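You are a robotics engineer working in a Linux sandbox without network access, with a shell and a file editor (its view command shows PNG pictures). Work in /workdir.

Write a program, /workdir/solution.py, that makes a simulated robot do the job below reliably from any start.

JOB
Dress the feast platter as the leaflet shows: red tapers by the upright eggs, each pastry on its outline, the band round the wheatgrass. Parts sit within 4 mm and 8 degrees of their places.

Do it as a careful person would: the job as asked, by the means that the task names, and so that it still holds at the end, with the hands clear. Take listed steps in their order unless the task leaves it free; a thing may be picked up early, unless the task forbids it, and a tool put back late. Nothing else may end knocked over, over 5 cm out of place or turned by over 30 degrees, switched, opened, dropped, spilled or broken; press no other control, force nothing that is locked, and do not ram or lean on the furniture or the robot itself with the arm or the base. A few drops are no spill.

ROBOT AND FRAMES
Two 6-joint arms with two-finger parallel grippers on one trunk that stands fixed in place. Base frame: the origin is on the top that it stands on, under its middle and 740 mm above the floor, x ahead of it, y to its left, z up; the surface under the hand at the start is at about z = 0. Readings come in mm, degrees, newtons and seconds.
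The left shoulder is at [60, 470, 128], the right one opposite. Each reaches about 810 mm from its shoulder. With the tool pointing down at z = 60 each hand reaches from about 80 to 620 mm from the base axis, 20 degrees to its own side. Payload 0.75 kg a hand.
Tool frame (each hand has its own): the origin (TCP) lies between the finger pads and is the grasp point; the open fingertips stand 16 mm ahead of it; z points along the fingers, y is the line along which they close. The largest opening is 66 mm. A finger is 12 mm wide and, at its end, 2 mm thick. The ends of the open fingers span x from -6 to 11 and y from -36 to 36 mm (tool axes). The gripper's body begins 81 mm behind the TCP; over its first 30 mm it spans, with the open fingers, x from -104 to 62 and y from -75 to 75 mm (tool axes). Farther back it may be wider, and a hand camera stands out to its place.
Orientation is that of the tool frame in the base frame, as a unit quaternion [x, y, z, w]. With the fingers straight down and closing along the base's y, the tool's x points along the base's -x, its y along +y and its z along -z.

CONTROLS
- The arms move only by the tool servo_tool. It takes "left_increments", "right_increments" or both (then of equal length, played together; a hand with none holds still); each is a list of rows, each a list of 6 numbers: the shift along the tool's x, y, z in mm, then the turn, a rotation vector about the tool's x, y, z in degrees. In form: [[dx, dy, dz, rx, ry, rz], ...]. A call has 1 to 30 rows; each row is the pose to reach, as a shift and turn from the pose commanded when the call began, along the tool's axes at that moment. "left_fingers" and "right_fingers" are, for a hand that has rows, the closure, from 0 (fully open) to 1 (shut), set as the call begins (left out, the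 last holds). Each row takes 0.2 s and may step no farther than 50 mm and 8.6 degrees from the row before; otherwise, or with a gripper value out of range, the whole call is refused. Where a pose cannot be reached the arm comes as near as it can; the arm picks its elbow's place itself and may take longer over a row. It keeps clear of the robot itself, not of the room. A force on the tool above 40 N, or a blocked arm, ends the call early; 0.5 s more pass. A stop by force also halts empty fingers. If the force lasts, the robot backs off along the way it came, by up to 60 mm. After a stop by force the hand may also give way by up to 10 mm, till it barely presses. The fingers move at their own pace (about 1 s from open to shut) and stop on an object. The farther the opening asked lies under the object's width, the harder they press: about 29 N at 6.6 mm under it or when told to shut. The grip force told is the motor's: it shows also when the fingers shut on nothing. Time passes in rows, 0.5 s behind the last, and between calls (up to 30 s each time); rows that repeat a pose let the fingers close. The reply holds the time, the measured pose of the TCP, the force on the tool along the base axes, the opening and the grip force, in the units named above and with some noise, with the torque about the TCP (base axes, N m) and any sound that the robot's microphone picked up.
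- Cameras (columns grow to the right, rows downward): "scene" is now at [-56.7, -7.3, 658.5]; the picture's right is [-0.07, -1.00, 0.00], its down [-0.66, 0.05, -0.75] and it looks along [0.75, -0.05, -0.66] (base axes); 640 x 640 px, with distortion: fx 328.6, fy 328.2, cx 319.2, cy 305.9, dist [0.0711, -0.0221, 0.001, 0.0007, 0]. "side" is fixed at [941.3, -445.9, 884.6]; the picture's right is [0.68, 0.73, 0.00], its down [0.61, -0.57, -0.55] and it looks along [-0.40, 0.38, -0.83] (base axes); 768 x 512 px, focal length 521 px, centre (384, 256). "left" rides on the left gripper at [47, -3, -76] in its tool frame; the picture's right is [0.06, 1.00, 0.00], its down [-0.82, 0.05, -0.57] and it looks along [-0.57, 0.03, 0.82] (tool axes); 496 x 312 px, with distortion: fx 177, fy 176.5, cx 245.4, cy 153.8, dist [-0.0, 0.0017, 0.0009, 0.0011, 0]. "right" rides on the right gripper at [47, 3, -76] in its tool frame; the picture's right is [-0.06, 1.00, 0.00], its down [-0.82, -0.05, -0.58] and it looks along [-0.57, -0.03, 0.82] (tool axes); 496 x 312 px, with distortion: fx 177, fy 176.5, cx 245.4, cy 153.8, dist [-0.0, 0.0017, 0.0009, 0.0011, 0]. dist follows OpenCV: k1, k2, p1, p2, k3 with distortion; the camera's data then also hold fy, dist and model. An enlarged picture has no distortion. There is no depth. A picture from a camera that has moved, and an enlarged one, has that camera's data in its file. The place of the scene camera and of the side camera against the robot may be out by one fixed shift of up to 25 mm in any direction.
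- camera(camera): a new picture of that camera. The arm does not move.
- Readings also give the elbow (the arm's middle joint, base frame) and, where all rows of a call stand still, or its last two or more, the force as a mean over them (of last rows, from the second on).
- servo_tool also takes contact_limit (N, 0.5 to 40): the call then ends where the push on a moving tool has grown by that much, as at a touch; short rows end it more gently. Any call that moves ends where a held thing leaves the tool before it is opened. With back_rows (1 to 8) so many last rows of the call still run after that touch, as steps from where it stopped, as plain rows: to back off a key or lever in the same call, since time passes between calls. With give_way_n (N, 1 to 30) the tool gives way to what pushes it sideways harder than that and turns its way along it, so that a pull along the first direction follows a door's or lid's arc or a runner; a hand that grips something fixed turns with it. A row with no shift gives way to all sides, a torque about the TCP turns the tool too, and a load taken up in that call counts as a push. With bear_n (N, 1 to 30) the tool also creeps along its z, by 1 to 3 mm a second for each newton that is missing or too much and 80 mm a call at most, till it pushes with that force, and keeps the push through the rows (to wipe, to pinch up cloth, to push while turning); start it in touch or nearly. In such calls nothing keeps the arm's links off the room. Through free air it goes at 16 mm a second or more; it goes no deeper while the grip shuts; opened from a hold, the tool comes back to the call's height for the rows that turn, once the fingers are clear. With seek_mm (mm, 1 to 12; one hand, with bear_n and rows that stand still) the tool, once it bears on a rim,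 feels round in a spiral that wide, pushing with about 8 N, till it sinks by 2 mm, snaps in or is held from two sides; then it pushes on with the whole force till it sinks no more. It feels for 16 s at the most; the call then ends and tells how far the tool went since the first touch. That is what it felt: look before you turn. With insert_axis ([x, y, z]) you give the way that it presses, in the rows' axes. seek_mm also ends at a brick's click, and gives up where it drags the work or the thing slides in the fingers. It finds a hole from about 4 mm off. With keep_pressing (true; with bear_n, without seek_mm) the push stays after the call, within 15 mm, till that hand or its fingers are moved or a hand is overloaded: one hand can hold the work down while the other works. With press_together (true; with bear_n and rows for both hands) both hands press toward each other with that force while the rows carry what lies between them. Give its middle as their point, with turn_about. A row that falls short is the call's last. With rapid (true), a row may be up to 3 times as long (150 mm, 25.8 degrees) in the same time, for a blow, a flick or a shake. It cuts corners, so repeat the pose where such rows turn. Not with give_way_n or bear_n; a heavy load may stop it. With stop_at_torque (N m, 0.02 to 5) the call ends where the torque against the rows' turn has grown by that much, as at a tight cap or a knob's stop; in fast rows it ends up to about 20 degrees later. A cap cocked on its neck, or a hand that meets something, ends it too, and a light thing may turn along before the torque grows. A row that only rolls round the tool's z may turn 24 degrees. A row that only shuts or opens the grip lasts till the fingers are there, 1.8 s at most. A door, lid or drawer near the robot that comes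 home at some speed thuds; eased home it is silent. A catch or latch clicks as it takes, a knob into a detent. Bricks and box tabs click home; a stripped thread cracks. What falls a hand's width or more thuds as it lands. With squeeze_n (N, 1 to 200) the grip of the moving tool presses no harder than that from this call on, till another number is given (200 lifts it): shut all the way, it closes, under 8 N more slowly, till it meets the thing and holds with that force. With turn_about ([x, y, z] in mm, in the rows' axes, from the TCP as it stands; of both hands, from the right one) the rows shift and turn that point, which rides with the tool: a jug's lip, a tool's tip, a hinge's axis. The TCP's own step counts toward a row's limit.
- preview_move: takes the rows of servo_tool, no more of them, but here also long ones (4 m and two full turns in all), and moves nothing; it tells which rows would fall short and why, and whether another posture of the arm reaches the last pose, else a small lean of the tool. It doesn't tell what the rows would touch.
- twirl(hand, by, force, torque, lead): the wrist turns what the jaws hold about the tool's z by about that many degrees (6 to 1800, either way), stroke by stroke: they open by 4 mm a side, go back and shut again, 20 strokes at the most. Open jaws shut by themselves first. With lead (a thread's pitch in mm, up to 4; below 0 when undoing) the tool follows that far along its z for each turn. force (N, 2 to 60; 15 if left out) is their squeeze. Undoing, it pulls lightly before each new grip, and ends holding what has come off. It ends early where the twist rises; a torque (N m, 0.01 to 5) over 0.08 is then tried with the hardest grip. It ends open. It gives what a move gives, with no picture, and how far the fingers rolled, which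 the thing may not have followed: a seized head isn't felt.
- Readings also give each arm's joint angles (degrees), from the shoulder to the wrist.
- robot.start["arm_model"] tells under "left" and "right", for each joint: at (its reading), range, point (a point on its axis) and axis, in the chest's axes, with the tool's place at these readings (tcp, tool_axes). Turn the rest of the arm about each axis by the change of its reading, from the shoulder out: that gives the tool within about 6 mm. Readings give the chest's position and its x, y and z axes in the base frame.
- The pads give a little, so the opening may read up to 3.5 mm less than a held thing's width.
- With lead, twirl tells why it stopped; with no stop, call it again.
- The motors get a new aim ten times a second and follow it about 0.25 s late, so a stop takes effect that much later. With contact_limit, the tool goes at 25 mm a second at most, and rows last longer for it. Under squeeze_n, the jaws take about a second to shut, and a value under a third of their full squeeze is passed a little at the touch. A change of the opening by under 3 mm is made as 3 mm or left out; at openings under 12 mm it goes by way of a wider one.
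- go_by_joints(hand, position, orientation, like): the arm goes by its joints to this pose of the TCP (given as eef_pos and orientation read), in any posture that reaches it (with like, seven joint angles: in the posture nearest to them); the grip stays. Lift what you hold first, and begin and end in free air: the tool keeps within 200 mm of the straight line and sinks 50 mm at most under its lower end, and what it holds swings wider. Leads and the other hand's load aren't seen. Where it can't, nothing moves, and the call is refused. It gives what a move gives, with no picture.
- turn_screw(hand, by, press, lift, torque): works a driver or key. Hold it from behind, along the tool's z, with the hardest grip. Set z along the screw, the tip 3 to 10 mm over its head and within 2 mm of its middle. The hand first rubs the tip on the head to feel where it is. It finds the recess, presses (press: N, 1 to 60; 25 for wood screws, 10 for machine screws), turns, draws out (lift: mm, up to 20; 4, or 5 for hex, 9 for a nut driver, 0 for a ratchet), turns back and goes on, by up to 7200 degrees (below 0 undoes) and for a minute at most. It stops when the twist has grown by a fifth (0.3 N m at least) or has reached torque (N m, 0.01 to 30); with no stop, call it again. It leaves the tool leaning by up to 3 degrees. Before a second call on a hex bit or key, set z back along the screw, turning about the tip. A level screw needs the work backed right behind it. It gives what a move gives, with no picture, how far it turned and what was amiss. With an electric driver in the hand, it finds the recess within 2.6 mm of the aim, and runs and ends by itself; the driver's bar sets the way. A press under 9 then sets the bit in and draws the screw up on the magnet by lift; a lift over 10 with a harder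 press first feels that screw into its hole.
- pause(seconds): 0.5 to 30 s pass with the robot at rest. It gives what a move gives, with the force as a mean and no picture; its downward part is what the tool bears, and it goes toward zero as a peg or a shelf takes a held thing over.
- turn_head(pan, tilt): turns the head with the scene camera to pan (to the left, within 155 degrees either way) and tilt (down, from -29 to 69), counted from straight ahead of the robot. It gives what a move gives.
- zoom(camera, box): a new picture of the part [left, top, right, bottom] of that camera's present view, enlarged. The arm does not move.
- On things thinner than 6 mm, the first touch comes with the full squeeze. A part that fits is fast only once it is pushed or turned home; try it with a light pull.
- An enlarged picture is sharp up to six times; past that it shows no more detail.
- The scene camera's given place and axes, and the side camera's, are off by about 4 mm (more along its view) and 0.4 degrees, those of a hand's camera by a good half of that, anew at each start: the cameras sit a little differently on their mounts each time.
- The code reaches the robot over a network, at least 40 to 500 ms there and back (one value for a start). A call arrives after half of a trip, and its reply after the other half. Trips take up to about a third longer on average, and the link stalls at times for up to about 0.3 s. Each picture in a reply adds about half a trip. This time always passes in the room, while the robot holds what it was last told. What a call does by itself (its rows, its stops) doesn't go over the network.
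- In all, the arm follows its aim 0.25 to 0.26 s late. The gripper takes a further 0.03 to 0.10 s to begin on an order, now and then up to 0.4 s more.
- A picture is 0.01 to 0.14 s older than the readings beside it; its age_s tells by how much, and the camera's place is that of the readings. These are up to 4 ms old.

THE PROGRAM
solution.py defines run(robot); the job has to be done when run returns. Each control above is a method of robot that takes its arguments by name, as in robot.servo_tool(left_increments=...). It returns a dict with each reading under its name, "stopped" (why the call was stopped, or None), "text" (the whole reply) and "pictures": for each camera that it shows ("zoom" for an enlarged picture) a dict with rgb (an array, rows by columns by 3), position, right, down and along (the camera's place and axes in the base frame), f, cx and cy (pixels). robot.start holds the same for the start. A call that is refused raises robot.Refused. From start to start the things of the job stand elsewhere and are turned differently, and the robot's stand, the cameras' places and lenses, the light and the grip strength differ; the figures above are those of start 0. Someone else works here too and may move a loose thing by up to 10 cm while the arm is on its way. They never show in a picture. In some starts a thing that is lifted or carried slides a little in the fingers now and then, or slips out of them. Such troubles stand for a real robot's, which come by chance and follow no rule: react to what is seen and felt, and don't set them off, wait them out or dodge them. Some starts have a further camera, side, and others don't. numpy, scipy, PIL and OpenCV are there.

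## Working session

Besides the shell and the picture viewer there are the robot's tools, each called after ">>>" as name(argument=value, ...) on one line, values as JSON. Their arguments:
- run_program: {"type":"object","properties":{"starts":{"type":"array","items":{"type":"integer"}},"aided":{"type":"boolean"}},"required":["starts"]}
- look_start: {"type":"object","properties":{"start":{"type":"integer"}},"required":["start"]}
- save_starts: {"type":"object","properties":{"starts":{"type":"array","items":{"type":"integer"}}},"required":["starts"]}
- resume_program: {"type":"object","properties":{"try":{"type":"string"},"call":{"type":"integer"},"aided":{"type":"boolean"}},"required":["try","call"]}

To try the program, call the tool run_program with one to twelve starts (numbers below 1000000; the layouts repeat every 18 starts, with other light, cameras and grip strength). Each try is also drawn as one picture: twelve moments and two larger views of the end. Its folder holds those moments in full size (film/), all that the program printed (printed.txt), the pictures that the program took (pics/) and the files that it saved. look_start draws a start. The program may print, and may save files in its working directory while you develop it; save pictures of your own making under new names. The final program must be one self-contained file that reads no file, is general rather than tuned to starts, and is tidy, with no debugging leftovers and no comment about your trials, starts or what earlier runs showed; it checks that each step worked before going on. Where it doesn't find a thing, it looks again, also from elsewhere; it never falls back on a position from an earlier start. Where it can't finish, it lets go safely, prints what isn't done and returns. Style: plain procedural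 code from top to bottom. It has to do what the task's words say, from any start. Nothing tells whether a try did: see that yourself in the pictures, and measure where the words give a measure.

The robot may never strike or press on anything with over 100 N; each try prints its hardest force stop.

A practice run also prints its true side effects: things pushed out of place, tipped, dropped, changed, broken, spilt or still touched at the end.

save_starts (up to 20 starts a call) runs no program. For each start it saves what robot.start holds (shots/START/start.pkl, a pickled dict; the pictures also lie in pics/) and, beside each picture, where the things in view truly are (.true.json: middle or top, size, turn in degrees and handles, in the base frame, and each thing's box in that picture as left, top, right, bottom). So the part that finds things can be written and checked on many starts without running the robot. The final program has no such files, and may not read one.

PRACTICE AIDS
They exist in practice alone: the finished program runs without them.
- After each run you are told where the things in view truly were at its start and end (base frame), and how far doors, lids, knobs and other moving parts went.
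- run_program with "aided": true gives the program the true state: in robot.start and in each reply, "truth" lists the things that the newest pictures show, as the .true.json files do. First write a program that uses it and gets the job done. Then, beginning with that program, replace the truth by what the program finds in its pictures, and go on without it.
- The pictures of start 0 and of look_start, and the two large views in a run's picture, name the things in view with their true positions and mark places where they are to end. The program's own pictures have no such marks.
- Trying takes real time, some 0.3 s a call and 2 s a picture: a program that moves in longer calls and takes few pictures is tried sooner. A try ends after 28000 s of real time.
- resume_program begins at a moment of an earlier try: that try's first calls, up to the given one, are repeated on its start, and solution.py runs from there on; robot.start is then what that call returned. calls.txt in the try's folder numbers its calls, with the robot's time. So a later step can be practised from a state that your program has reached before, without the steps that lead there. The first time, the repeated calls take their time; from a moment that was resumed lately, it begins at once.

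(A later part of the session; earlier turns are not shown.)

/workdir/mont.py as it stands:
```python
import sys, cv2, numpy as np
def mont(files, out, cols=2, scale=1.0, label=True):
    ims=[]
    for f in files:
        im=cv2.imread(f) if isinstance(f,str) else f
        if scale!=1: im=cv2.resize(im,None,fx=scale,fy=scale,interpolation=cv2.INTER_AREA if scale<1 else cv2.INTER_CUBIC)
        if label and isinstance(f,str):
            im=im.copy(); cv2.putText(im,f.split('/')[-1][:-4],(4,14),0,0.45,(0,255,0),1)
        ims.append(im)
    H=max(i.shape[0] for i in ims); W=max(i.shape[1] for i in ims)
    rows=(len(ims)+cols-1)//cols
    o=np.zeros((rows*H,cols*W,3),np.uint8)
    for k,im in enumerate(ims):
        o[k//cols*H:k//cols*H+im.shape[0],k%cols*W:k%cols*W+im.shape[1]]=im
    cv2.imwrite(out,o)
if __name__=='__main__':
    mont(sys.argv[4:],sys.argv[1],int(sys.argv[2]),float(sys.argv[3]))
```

```bash
cd /workdir && for d in runs/022_*; do echo == $d; grep -E "VARIANT|TWIST|ADVANCE|PRINT|fingers| plan| admit" $d/log.txt | cut -c1-230 | sed -n 1,26p | grep -vE "Not done" | grep -E "VARIANT|TWIST|PRINT|plan shek.*lean" | cut -c1-210; done
```

```text
== runs/022_start100
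   0/  0    0s VARIANT 1
  68/ 40  125s  TWIST -50 [-44.7   2.2  12. ] G [ 0.7 -0.6 -0.4] [ 2.1 -0.7 16.5] shekerbura [686.6 212.5  15.5] yaw 148 tilt 27 axis 118 lean 41 open 66
  86/ 47  169s  TWIST -50 [-46.6  -2.1  12. ] G [ 0.5 -0.9 -0.1] [-8.9 -7.1 20.3] shekerbura [701.4 217.4  -0.1] yaw 165 tilt 1 axis 105 lean 40 open 66
 109/ 54  217s  TWIST 50 [-45.5   2.3  12. ] G [-0.7 -0.7 -0.1] [-3.6  3.9 20.6] shekerbura [700.9 208.1  -0.1] yaw 166 tilt 1 axis 31 lean 45 open 66
 129/ 61  262s  TWIST 30 [-45.2   1.4  12. ] G [-0.9 -0.5 -0.1] [ 0.1  1.8 20.5] shekerbura [699.7 211.2  -0.2] yaw 175 tilt 1 axis 25 lean 50 open 66
== runs/022_start118
   0/  0    0s VARIANT 3
  68/ 40  152s  TWIST -50 [8.6 2.1 0. ] G [ 0.7 -0.6 -0.4] [ 4.5 -0.1 21. ] shekerbura [677.4 198.7  12.6] yaw 149 tilt 28 axis 119 lean 50 open 66
  87/ 47  205s  TWIST -50 [-46.5  -2.   12. ] G [ 0.5 -0.9 -0.1] [-8.7 -7.2 20.5] shekerbura [690.9 199.7  -0.2] yaw 165 tilt 1 axis 105 lean 40 open 66
 106/ 54  255s  TWIST 30 [-43.8  -4.   12. ] G [0.8 0.6 0. ] [-2.2  4.3 14.7] shekerbura [666.9 166.5  13.5] yaw 44 tilt 35 axis 74 lean 35 open 66
 134/ 70  286s PRINT Trouble: not found
== runs/022_start136
   0/  0    0s VARIANT 3
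  68/ 40  138s  TWIST -50 [ 8.6  2.  -0. ] G [ 0.7 -0.6 -0.5] [ 2.3 -0.9 16.6] shekerbura [679.9 222.   12.4] yaw 150 tilt 27 axis 120 lean 46 open 66
  90/ 47  186s  TWIST -50 [-46.8  -1.6  12. ] G [ 0.7 -0.7 -0.1] [-3.6 -3.9 20.6] shekerbura [711.5 239.7   0.1] yaw 156 tilt 1 axis 111 lean 45 open 66
 117/ 54  235s  TWIST -50 [-47.5  -0.6  12. ] G [ 0.9 -0.5 -0.1] [-0.1 -1.7 20. ] shekerbura [695.3 232.1   0.2] yaw 130 tilt 0 axis 100 lean 35 open 66
 136/ 60  261s  plan shekerbura [696.3 237.   -0. ] ('lean 45 45 open 66 66 final 1', [[4.3, 2.0], [2.8, 2.8]])
 138/ 61  274s  plan shekerbura [695.2 236.7   0.5] ('lean 45 45 open 66 66 final 1', [[4.0, 2.0], [2.8, 2.8]])
 148/ 61  291s PRINT Trouble: a move was stopped: stopped in row 4 (left hand): the held thing left the tool; the commanded pose is now the measured one
== runs/022_start154
   0/  0    0s VARIANT 0
  68/ 40  128s  TWIST 50 [-44.7  -0.9  12. ] G [-0.6 -0.7  0.4] [ 0.3  4.2 22.2] shekerbura [702.  214.8   3.4] yaw 160 tilt 22 axis 25 lean 45 open 66
  90/ 47  176s  TWIST 50 [-45.8   2.2  12. ] G [-0.9 -0.5  0. ] [ 0.1  1.7 18.1] shekerbura [702.8 223.1  -0.1] yaw 175 tilt 1 axis 25 lean 45 open 66
 106/ 53  198s  plan shekerbura [699.7 226.4  -0. ] ('lean 46 46 open 55 55 final 1', [[3.7, 2.4], [1.2, 1.2]])
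 108/ 54  208s  plan shekerbura [699.4 227.1  -0. ] ('lean 46 46 open 55 55 final 1', [[3.5, 2.4], [1.2, 1.2]])
 120/ 56  224s  plan shekerbura [698.4 226.5  13.7] ('lean 45 42 open None 55 final 1', [[0.0, 1.8], [0.0, 0.0]])
 135/ 61  244s PRINT DONE twists 2
== runs/022_start172
   0/  0    0s VARIANT 0
  68/ 40  133s  TWIST 50 [-44.5  -1.6  12. ] G [-0.6 -0.7  0.4] [ 1.2  4.4 22.3] shekerbura [676.5 211.    6.1] yaw 160 tilt 26 axis 25 lean 45 open 66
  87/ 47  180s  TWIST 50 [-45.7   2.3  12. ] G [-0.7 -0.7 -0.1] [-3.5  4.  20.6] shekerbura [682.2 215.1  -0.2] yaw 172 tilt 1 axis 37 lean 45 open 66
 105/ 53  204s  plan shekerbura [677.3 225.9  -0. ] ('lean 46 46 open 55 55 final 1', [[3.4, 2.4], [1.2, 1.2]])
 107/ 54  215s  plan shekerbura [677.9 226.4  -0.1] ('lean 46 46 open 55 55 final 1', [[3.3, 2.4], [1.2, 1.2]])
 114/ 56  226s  plan shekerbura [676.8 223.6  20.6] ('lean 45 45 open None 49 final 1', [[0.0, 3.2], [0.0, 0.0]])
 132/ 61  251s PRINT DONE twists 2
== runs/022_start190
   0/  0    0s VARIANT 1
  68/ 40  128s  TWIST -50 [-44.5   2.2  12. ] G [ 0.7 -0.6 -0.4] [ 4.4  0.1 20.9] shekerbura [678.7 210.4  13.4] yaw 147 tilt 28 axis 117 lean 45 open 66
  90/ 47  177s  TWIST 50 [-45.4   2.4  12. ] G [-0.5 -0.9  0.1] [-8.6  7.  20.7] shekerbura [692.4 211.    0.1] yaw 165 tilt 1 axis 45 lean 40 open 66
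 111/ 54  223s  TWIST -50 [-46.6  -1.9  12. ] G [ 0.7 -0.7 -0.1] [-3.6 -4.  20.5] shekerbura [690.6 227.4   0.4] yaw 165 tilt 1 axis 120 lean 45 open 66
 138/ 61  277s  TWIST -50 [-46.7  -1.7  12. ] G [ 0.7 -0.7 -0.1] [-3.5 -4.  20.6] shekerbura [690.2 222.9  -0.1] yaw 160 tilt 1 axis 115 lean 45 open 66
== runs/022_start208
   0/  0    0s VARIANT 0
  68/ 40  135s  TWIST 50 [-44.8  -1.3  12. ] G [-0.6 -0.7  0.3] [-0.2  4.  20.2] shekerbura [689.5 224.    5.5] yaw 163 tilt 24 axis 28 lean 50 open 66
  86/ 47  182s  TWIST 50 [-45.5   2.3  12. ] G [-0.7 -0.7 -0.1] [-3.5  3.9 20.6] shekerbura [693.5 227.5  -0.1] yaw 167 tilt 1 axis 32 lean 45 open 66
 102/ 53  205s  plan shekerbura [700.6 238.4  -0. ] ('lean 45 45 open 49 55 final 1', [[3.1, 1.7], [1.0, 1.0]])
 104/ 54  216s  plan shekerbura [701.1 239.3  -0. ] ('lean 45 45 open 49 55 final 1', [[2.7, 1.7], [1.0, 1.0]])
 111/ 56  227s  plan shekerbura [699.5 238.4  17.1] ('lean 44 45 open None 55 final 1', [[0.0, 2.1], [0.0, 0.0]])
 128/ 61  251s PRINT DONE twists 2
== runs/022_start226
   0/  0    0s VARIANT 0
  68/ 40  140s  TWIST 50 [-44.7  -1.7  12. ] G [-0.6 -0.7  0.3] [ 0.2  4.  20.3] shekerbura [697.1 207.5   5.8] yaw 162 tilt 26 axis 27 lean 45 open 66
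  87/ 47  189s  TWIST 50 [-45.8   2.2  12. ] G [-0.7 -0.7 -0.1] [-3.5  3.8 20.5] shekerbura [701.4 215.5  -0.2] yaw 172 tilt 2 axis 37 lean 40 open 66
 106/ 53  216s  plan shekerbura [700.7 211.6  -0. ] ('lean 46 46 open 55 55 final 1', [[3.9, 2.4], [1.2, 1.2]])
 108/ 54  228s  plan shekerbura [699.5 213.2  -0. ] ('lean 46 46 open 55 55 final 1', [[4.1, 2.4], [1.2, 1.2]])
 117/ 56  241s  plan shekerbura [698.6 210.8  15.8] ('lean 46 44 open None 55 final 1', [[0.0, 2.0], [0.0, 0.0]])
 132/ 61  264s PRINT DONE twists 2
== runs/022_start64
   0/  0    0s VARIANT 2
  68/ 40  125s  TWIST 50 [-44.1  -1.1  12. ] G [-0.6 -0.7  0.4] [ 0.5  5.1 21.9] shekerbura [690.9 217.5   3.5] yaw 153 tilt 23 axis 18 lean 50 open 66
  93/ 47  174s  TWIST 50 [-45.7   2.3  12. ] G [-0.7 -0.7 -0.1] [-3.5  3.9 20.6] shekerbura [697.4 226.3  -0.2] yaw 172 tilt 1 axis 37 lean 45 open 66
 107/ 53  194s  plan shekerbura [691.8 242.8  -0. ] ('lean 45 45 open 49 55 final 1', [[4.7, 1.7], [1.0, 1.0]])
 109/ 54  203s  plan shekerbura [692.3 243.8  -0.2] ('lean 45 45 open 49 55 final 1', [[4.4, 1.7], [1.0, 1.0]])
 118/ 56  215s  plan shekerbura [694.1 237.5  19. ] ('lean 45 43 open None 55 final 1', [[0.0, 1.7], [0.0, 0.0]])
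 129/ 61  226s PRINT DONE twists 2
== runs/022_start82
   0/  0    0s VARIANT 0
  68/ 40  161s  TWIST 50 [-44.1  -1.1  12. ] G [-0.6 -0.7  0.4] [ 0.5  5.1 21.9] shekerbura [689.6 213.9   2.5] yaw 153 tilt 23 axis 18 lean 50 open 66
  90/ 47  217s  TWIST 50 [-45.7   2.3  12. ] G [-0.7 -0.7 -0.1] [-3.6  3.9 20.6] shekerbura [691.2 222.6  -0.1] yaw 171 tilt 1 axis 36 lean 45 open 66
 106/ 53  242s  plan shekerbura [679.4 223.4  -0. ] ('lean 46 46 open 55 55 final 1', [[3.5, 2.4], [1.2, 1.2]])
 108/ 54  256s  plan shekerbura [679.2 224.4   0. ] ('lean 46 46 open 55 55 final 1', [[3.6, 2.4], [1.2, 1.2]])
 117/ 54  276s PRINT Trouble: a move was stopped: stopped in row 4 (left hand): the held thing left the tool; the commanded pose is now the measured one
 131/ 62  291s  plan shekerbura [678.5 222.5  -0. ] ('lean 46 46 open 55 55 final 1', [[3.7, 2.4], [1.2, 1.2]])
 133/ 63  306s  plan shekerbura [678.2 223.8   0.1] ('lean 46 46 open 55 55 final 1', [[3.6, 2.4], [1.2, 1.2]])
 143/ 65  324s  plan shekerbura [676.5 220.6  14.3] ('lean 45 41 open None 55 final 1', [[0.0, 2.0], [0.0, 0.0]])
```

```bash
cd /workdir; ls runs | tail -30; cat dev/brief.sh; cat dev/lib.py
```

```text
019_start5
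019_start6
019_start8
019_start9
020_start1
020_start13
020_start5
020_start8
021_start0
021_start10
021_start11
021_start14
021_start17
021_start28
021_start3
021_start31
021_start33
021_start46
021_start6
021_start7
022_start100
022_start118
022_start136
022_start154
022_start172
022_start190
022_start208
022_start226
022_start64
022_start82
#!/bin/sh
# brief.sh RUN : condensed log
grep -E "PINCH|DROP|admit|LOOK|ADVANCE|stroke|PRINT|TEXT|SLID|STOPPED|SOUND|False|None$|END|final 0|lower .* (False)" /workdir/runs/$1/log.txt | cut -c1-170
import sys,pickle,time,glob,json,os; sys.path[:0]=['/workdir/dev','/workdir']
import numpy as np
SRC=''.join(open(f).read() for f in sorted(glob.glob('/workdir/src/p*.py')))
exec(compile(SRC,'SRC','exec'))
open('/tmp/SRC.py','w').write(SRC)
from base import unpack
from mont import mont
np.set_printoptions(precision=1,suppress=True,linewidth=190)
class R: pass
DATA={0:'006_start0',1:'006_start1',**{s:'009_start%d'%s for s in (3,5,6,7,8,9,11,13,15,17)}}
def view_of(v):
    v=dict(v); v['image']=cv2.imdecode(v['png'],1).astype(np.float32)*v['gain']
    if 'arms' not in v: v['arms']=[FINGER_FACES@inv(v['tool']@np.diag([1,k,1,1])@shift(y=33)) for k in (1,-1)] if 'tool' in v else []
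    return v
def refloor(views=()):
    for k,v in dict(mirages=[],abandoned=[],doubt=0,home=WORLD['platter']).items(): WORLD.setdefault(k,v)
    if WORLD.get('boards'): WORLD.setdefault('edge',min(b[0,3] for b in WORLD['boards'])+230)
    D=shift(z=FLOOR-WORLD['platter'][2,3])
    if D[2,3]==0: return
    WORLD['platter']=D@WORLD['platter']; WORLD['scene']=D@WORLD['scene']
    for h in HANDS: ARM[h]['base']=D@ARM[h]['base']
    for t in WORLD.get('things',[]):
        if on_platter(t['pose']): t['pose']=D@t['pose']
    for v in list(views)+[t['view'] for t in WORLD.get('things',[]) if 'view' in t]:
        v['pose']=D@v['pose']; v['arms']=[p@inv(D) for p in v['arms']]
        if 'tool' in v: v['tool']=D@v['tool']
def load(s):
    d=pickle.load(open('/workdir/runs/%s/data.pkl'%DATA[s],'rb'))
    for k,st in (('ARM',ARM),('WORLD',WORLD),('LENS',LENS)): st.clear(); st.update(d[k])
    d['scene']=[view_of(v) for v in d['scene']]; d['hand']=[(n,c,view_of(v)) for n,c,v in d['hand']]
    refloor(d['scene']+[x[2] for x in d['hand']])
    return d
def bgr(v,k=1): 
    im=np.uint8(np.clip(np.nan_to_num(v['image'] if isinstance(v,dict) else v),0,255))[...,::-1].copy()
    return im if k==1 else cv2.resize(im,None,fx=k,fy=k,interpolation=cv2.INTER_CUBIC)
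def dots(im,px,k=1,col=(0,255,0),r=1):
    for p in np.asarray(px).reshape(-1,2):
        if np.all(np.abs(p)<5000): cv2.circle(im,tuple(np.int32((p*k-.5)*16)),int(r*16),col,-1,cv2.LINE_AA,4)
    return im
def show(v,things,centre,half=45,size=300,edges=None):
    c=np.array(centre,float); sc=v['f']/norm(c-v['pose'][:3,3]); k=size/(2*half*sc); p0=project(v,c)-half*sc
    im=cv2.warpAffine(bgr(v),np.array([[k,0,(.5-p0[0])*k-.5],[0,k,(.5-p0[1])*k-.5]]),(size,size),flags=cv2.INTER_CUBIC)
    for t in things:
        for p in KINDS[t['kind']]['parts'] or [part(KINDS[t['kind']]['body'],None,40)]: dots(im,outline(v,t['pose'],p,p['count'])[1]-p0,k,(255,255,0),.9)
    if edges: dots(im,edges['pixels'][edges['strength']>.3]-p0,k,(0,255,0),.7)
    return im
def inview(v,c,m=20):
    p=project(v,np.array(c,float)); return np.all(p>m) and np.all(p<np.array(v['image'].shape[1::-1])-m) and apply(inv(v['pose']),c)[2]>30
def log(*a): pass
def furnish(d):
    global look
    keep=look; seq=iter([d['scene'][4],d['scene'][2],d['scene'][3]]*3); look=lambda *a,**k: next(seq)
    WORLD.update(fixed=[],things=[]); find_furniture(None); look=keep
    for h in HANDS: ARM[h]['held']=None
NAME={'wheatgrass pot':'pot','red band':'band','feast egg':'egg','saffron pakhlava':'pakhlava','red taper':'red taper','yellow taper':'yellow taper'}
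def replay(path):
    """restore the state of a recorded call; look() then serves its views"""
    global look
    r=pickle.load(open(path,'rb')); d=pickle.loads(r['state'])
    ARM.clear(); ARM.update(d['ARM']); WORLD.clear(); WORLD.update(d['WORLD'])
    for t in WORLD['things']:
        if 'view' in t: t['view']=view_of(t['view'])
    for h in HANDS:
        if ARM[h]['held'] is not None: ARM[h]['held']=WORLD['things'][ARM[h]['held']]
    r['args']=[WORLD['things'][a[1]] if isinstance(a,tuple) else a for a in d['args']]; r['off']=d['off']
    r['views']=[view_of(v) for v in r['views']]; refloor(r['views'])
    def look(robot,camera,points=None):
        c=[v for v in r['views'] if v['camera']==camera]
        if points is None or len(c)==1: return c[0]
        m=np.mean(points,0); return min(c,key=lambda v:norm(project(v,m)-np.array(v['image'].shape[1::-1])/2))
    return r
def truth_of(r,thing):
    c=[t for t in r['truth'] or [] if NAME.get(t['name'])==thing['kind']]; m=middle_of(thing['kind'],thing['pose'])
    return min(c,key=lambda t:norm(np.array(t['centre'])+r['off']-m)) if c else None
def table_edge(): return WORLD['edge']
def first(run,n,what='survey'):
    fs=sorted(glob.glob('/workdir/runs/%s/rec*_%s.pkl'%(run,what))); return [x for x in fs if int(x.split('rec')[1][:4])>=n][0]
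```

```bash
cd /workdir; grep -H "admit upturned\|admit pakhlava on" runs/*/log.txt | cut -c1-150; echo; tail -25 runs/022_start118/log.txt | cut -c1-200 | grep -v "Not done"
```

```text
runs/021_start10/log.txt: 402/188  717s  admit upturned shekerbura [682.5 184.5   2.5] yaw 8 tilt 18 a 0.66
runs/021_start14/log.txt: 154/ 82  250s  admit pakhlava on its left side [561.4 243.2  10.1] yaw -59 tilt 0 a 0.57
runs/021_start17/log.txt:1102/483 1928s  admit upturned shekerbura [716.2 -36.5   6. ] yaw 86 tilt 41 a 0.51
runs/022_start118/log.txt: 154/ 88  370s  admit upturned shekerbura [687.  151.8  -0. ] yaw 18 tilt 1 a 0.92
runs/022_start118/log.txt: 191/109  490s  admit upturned shekerbura [682.1 -49.4   8.3] yaw -13 tilt 38 a 0.56
runs/022_start118/log.txt: 211/127  571s  admit upturned shekerbura [681.5 -46.6   8.8] yaw -91 tilt 38 a 0.55
runs/022_start118/log.txt: 264/172  676s  admit upturned shekerbura [385.8 577.5  -0. ] yaw -84 tilt 0 a 0.51
runs/022_start136/log.txt: 243/106  443s  admit upturned shekerbura [651.  268.4   0. ] yaw 4 tilt 1 a 0.90

 191/109  490s PRINT Trouble: no way was found to move the upturned shekerbura
 211/127  571s  admit upturned shekerbura [681.5 -46.6   8.8] yaw -91 tilt 38 a 0.55
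 211/127  571s survey missing {} | 
 211/127  571s ADVANCE [(array([583.6, 274.8,  10.2]), -14, 0), (array([607.8, 345.1,  10.2]), 91, 0), (array([681.5, -46.6,   8.8]), -91, 38)]
 211/127  571s  plan upturned shekerbura [681.5 -46.6   8.8] None
 211/127  571s PRINT Trouble: no way was found to move the upturned shekerbura
 222/136  652s survey missing {} | 
 222/136  652s ADVANCE [(array([583.6, 274.8,  10.2]), -14, 0), (array([607.8, 345.1,  10.2]), 91, 0), (array([681.1, -39.1,   9.2]), -91, 37)]
 222/136  652s  plan upturned shekerbura [681.1 -39.1   9.2] None
 222/136  652s PRINT Trouble: no way was found to move the upturned shekerbura
 233/145  660s survey missing {} | 
 233/145  660s ADVANCE [(array([583.6, 274.8,  10.2]), -14, 0), (array([607.8, 345.1,  10.2]), 91, 0), (array([680.7, -35.5,   9.6]), -90, 37)]
 233/145  660s  plan upturned shekerbura [680.7 -35.5   9.6] None
 233/145  660s PRINT Trouble: no way was found to move the upturned shekerbura
 244/154  668s survey missing {} | 
 244/154  668s ADVANCE [(array([583.6, 274.8,  10.2]), -14, 0), (array([607.8, 345.1,  10.2]), 91, 0), (array([680.2, -40. ,  10. ]), -89, 37)]
 244/154  668s  plan upturned shekerbura [680.2 -40.   10. ] None
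 244/154  668s PRINT Trouble: no way was found to move the upturned shekerbura
 264/172  676s  admit upturned shekerbura [385.8 577.5  -0. ] yaw -84 tilt 0 a 0.51
 264/172  676s survey missing {} | 
 264/172  676s ADVANCE [(array([583.6, 274.8,  10.2]), -14, 0), (array([607.8, 345.1,  10.2]), 91, 0), (array([385.8, 577.5,  -0. ]), -84, 0)]
 264/172  676s PRINT Trouble: not found
 267/173  752s survey missing {} | 
 267/173  752s END wall 1083 {'servo_tool': 218, 'go_by_joints': 86, 'zoom': 266}
```

```bash
cd /workdir && cat dev/ed.py; cat dev/t_far.py; cat dev/t_survey.py; sed -n '/148\/ 61/,$p' runs/022_start136/log.txt | cut -c1-160 | head -30
```

```text
def sub(p,a,b):
    p='/workdir/'+p; s=open(p).read(); assert s.count(a)==1,(p,s.count(a),a); open(p,'w').write(s.replace(a,b))
def between(p,a,b,new):
    p='/workdir/'+p; s=open(p).read(); i=s.index(a); j=s.index(b,i) if b else len(s); open(p,'w').write(s[:i]+new+s[j:])
__name__='x'; exec(open('/workdir/dev/t_plan.py').read())
for s in range(18):
    setup(s); refloor(); out_=[]
    for kind in PASTRIES:
        T=[t for t in WORLD['things'] if t['kind']==kind]
        while T:
            E=[ease('left',kind,t['pose'],obstacles(t)) for t in T]; k=int(np.argmin(E)); t=T.pop(k)
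            P=t['pose']; out=heading(P[:3,3]-SHOULDER['left']); d=norm((P[:3,3]-SHOULDER['left'])[:2])
            if E[k]>3.5 or d>660:
                b=apply(inv(WORLD['boards'][0]),P[:3,3])
                print(s,kind[:3],P[:3,3],'d%.0f rel %.0f tilt %.0f ease %.1f'%(d,wrap(heading(P[:3,0])-out),angle_between(P[:3,2],[0,0,1]),E[k]),'board',b[:2],'edge %.0f'%table_edge(),flush=True)
            forget(t)
# first survey of each run from scratch, against truth
exec(open('/workdir/dev/lib.py').read())
for d in sys.argv[1:]:
    r=replay(sorted(glob.glob(d+'/rec*_survey.pkl'))[0]); t0=time.time(); n=[0]
    keep=look
    def look(*a,**k): n[0]+=1; return keep(*a,**k)
    survey(None,True); out=[]
    for t in WORLD['things']:
        if on_platter(t['pose']): out.append('PLATTER '+t['kind'])
        if t['kind']=='shekerbura' or t['pose'][2,2]<.99 and t['kind']=='pakhlava': out.append('%s %s y%.0f t%.0f a%.2f'%(t['kind'][:3],t['pose'][:2,3].round(),heading(t['pose'][:3,0]),angle_between(t['pose'][:3,2],[0,0,1]),t['agreement']))
    print(d[-7:],'%.0fs'%(time.time()-t0),n,{k:missing(k) for k in LOOSE if missing(k)},' | '.join(out),flush=True)
 148/ 61  291s STOPPED stopped in row 4 (left hand): the held thing left the tool; the commanded pose is now the measured one
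 148/ 61  291s PRINT Trouble: a move was stopped: stopped in row 4 (left hand): the held thing left the tool; the commanded pose is now the measured one
 149/ 61  293s   fingers {'left': (0.0, 0.0, 18.5)}
 150/ 61  295s   fingers {'left': (10.0, 10.1, 0.0)}
 162/ 69  305s  admit shekerbura [691.7 253.4  -0. ] yaw 134 tilt 0 a 0.84
 162/ 69  305s survey missing {} | 
 162/ 69  305s ADVANCE [(array([591.5, 298.7,  10.2]), -13, 0), (array([614.4, 369.5,  10.2]), 92, 0), (array([691.7, 253.4,  -0. ]), 134, 0)]
 162/ 69  305s  plan shekerbura [691.7 253.4  -0. ] None
 164/ 70  320s  inspect change [-0.2  0.7  0.2 -0.1  0.2 -0.2] 
 164/ 70  320s  plan shekerbura [691.4 252.8   0.2] None
 165/ 70  324s  TWIST -50 [-47.4  -0.8  12. ] G [ 0.9 -0.5  0. ] [-0.1 -1.7 17.7] shekerbura [691.4 252.8   0.2] yaw 134 tilt 0 axis 104 lean 35 open 66
 170/ 70  329s   settle [ 0.2  0.3 -0.5] n 4 F [-0.8  1.4 -4.5]
 176/ 70  337s   settle [ 0.5 -0.6  2.5] n 5 F [-10.1   5.4  -1.4]
 177/ 70  343s   fingers {'left': (0.0, 0.0, 17.2)}
 179/ 70  350s   fingers {'left': (66.0, 65.9, 0.1)}
 190/ 78  357s  admit shekerbura [690.4 254.9  -0. ] yaw 137 tilt 0 a 0.83
 190/ 78  357s survey missing {} | 
 190/ 78  357s ADVANCE [(array([591.5, 298.7,  10.2]), -13, 0), (array([614.4, 369.5,  10.2]), 92, 0), (array([690.4, 254.9,  -0. ]), 137, 0)]
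 190/ 78  357s  plan shekerbura [690.4 254.9  -0. ] None
 192/ 79  370s  inspect change [ 0.1  0.4  0.4 -0.5 -0.2  0.1] 
 192/ 79  370s  plan shekerbura [690.1 254.7   0.4] None
 193/ 79  375s  TWIST -50 [-47.3  -1.   12. ] G [ 0.9 -0.5 -0.1] [-0.  -1.8 20. ] shekerbura [690.1 254.7   0.4] yaw 137 tilt 0 axis 107 lean 35 open 66
 194/ 79  376s   settle [ 0.3 -1.1 -0.3] n 0 F [14.8 -7.7  0.9]
 198/ 79  381s   settle [-0.1 -0.7  0.6] n 3 F [-11.5   5.6  -1.1]
 199/ 79  388s   fingers {'left': (0.0, 0.0, 25.6)}
 201/ 79  395s   fingers {'left': (66.0, 65.9, 0.0)}
 212/ 87  402s  admit shekerbura [691.7 244.3  -0. ] yaw 132 tilt 0 a 0.85
 212/ 87  402s survey missing {} | 
 212/ 87  402s ADVANCE [(array([591.5, 298.7,  10.2]), -13, 0), (array([614.4, 369.5,  10.2]), 92, 0), (array([691.7, 244.3,  -0. ]), 132, 0)]
 212/ 87  402s  plan shekerbura [691.7 244.3  -0. ] None
```

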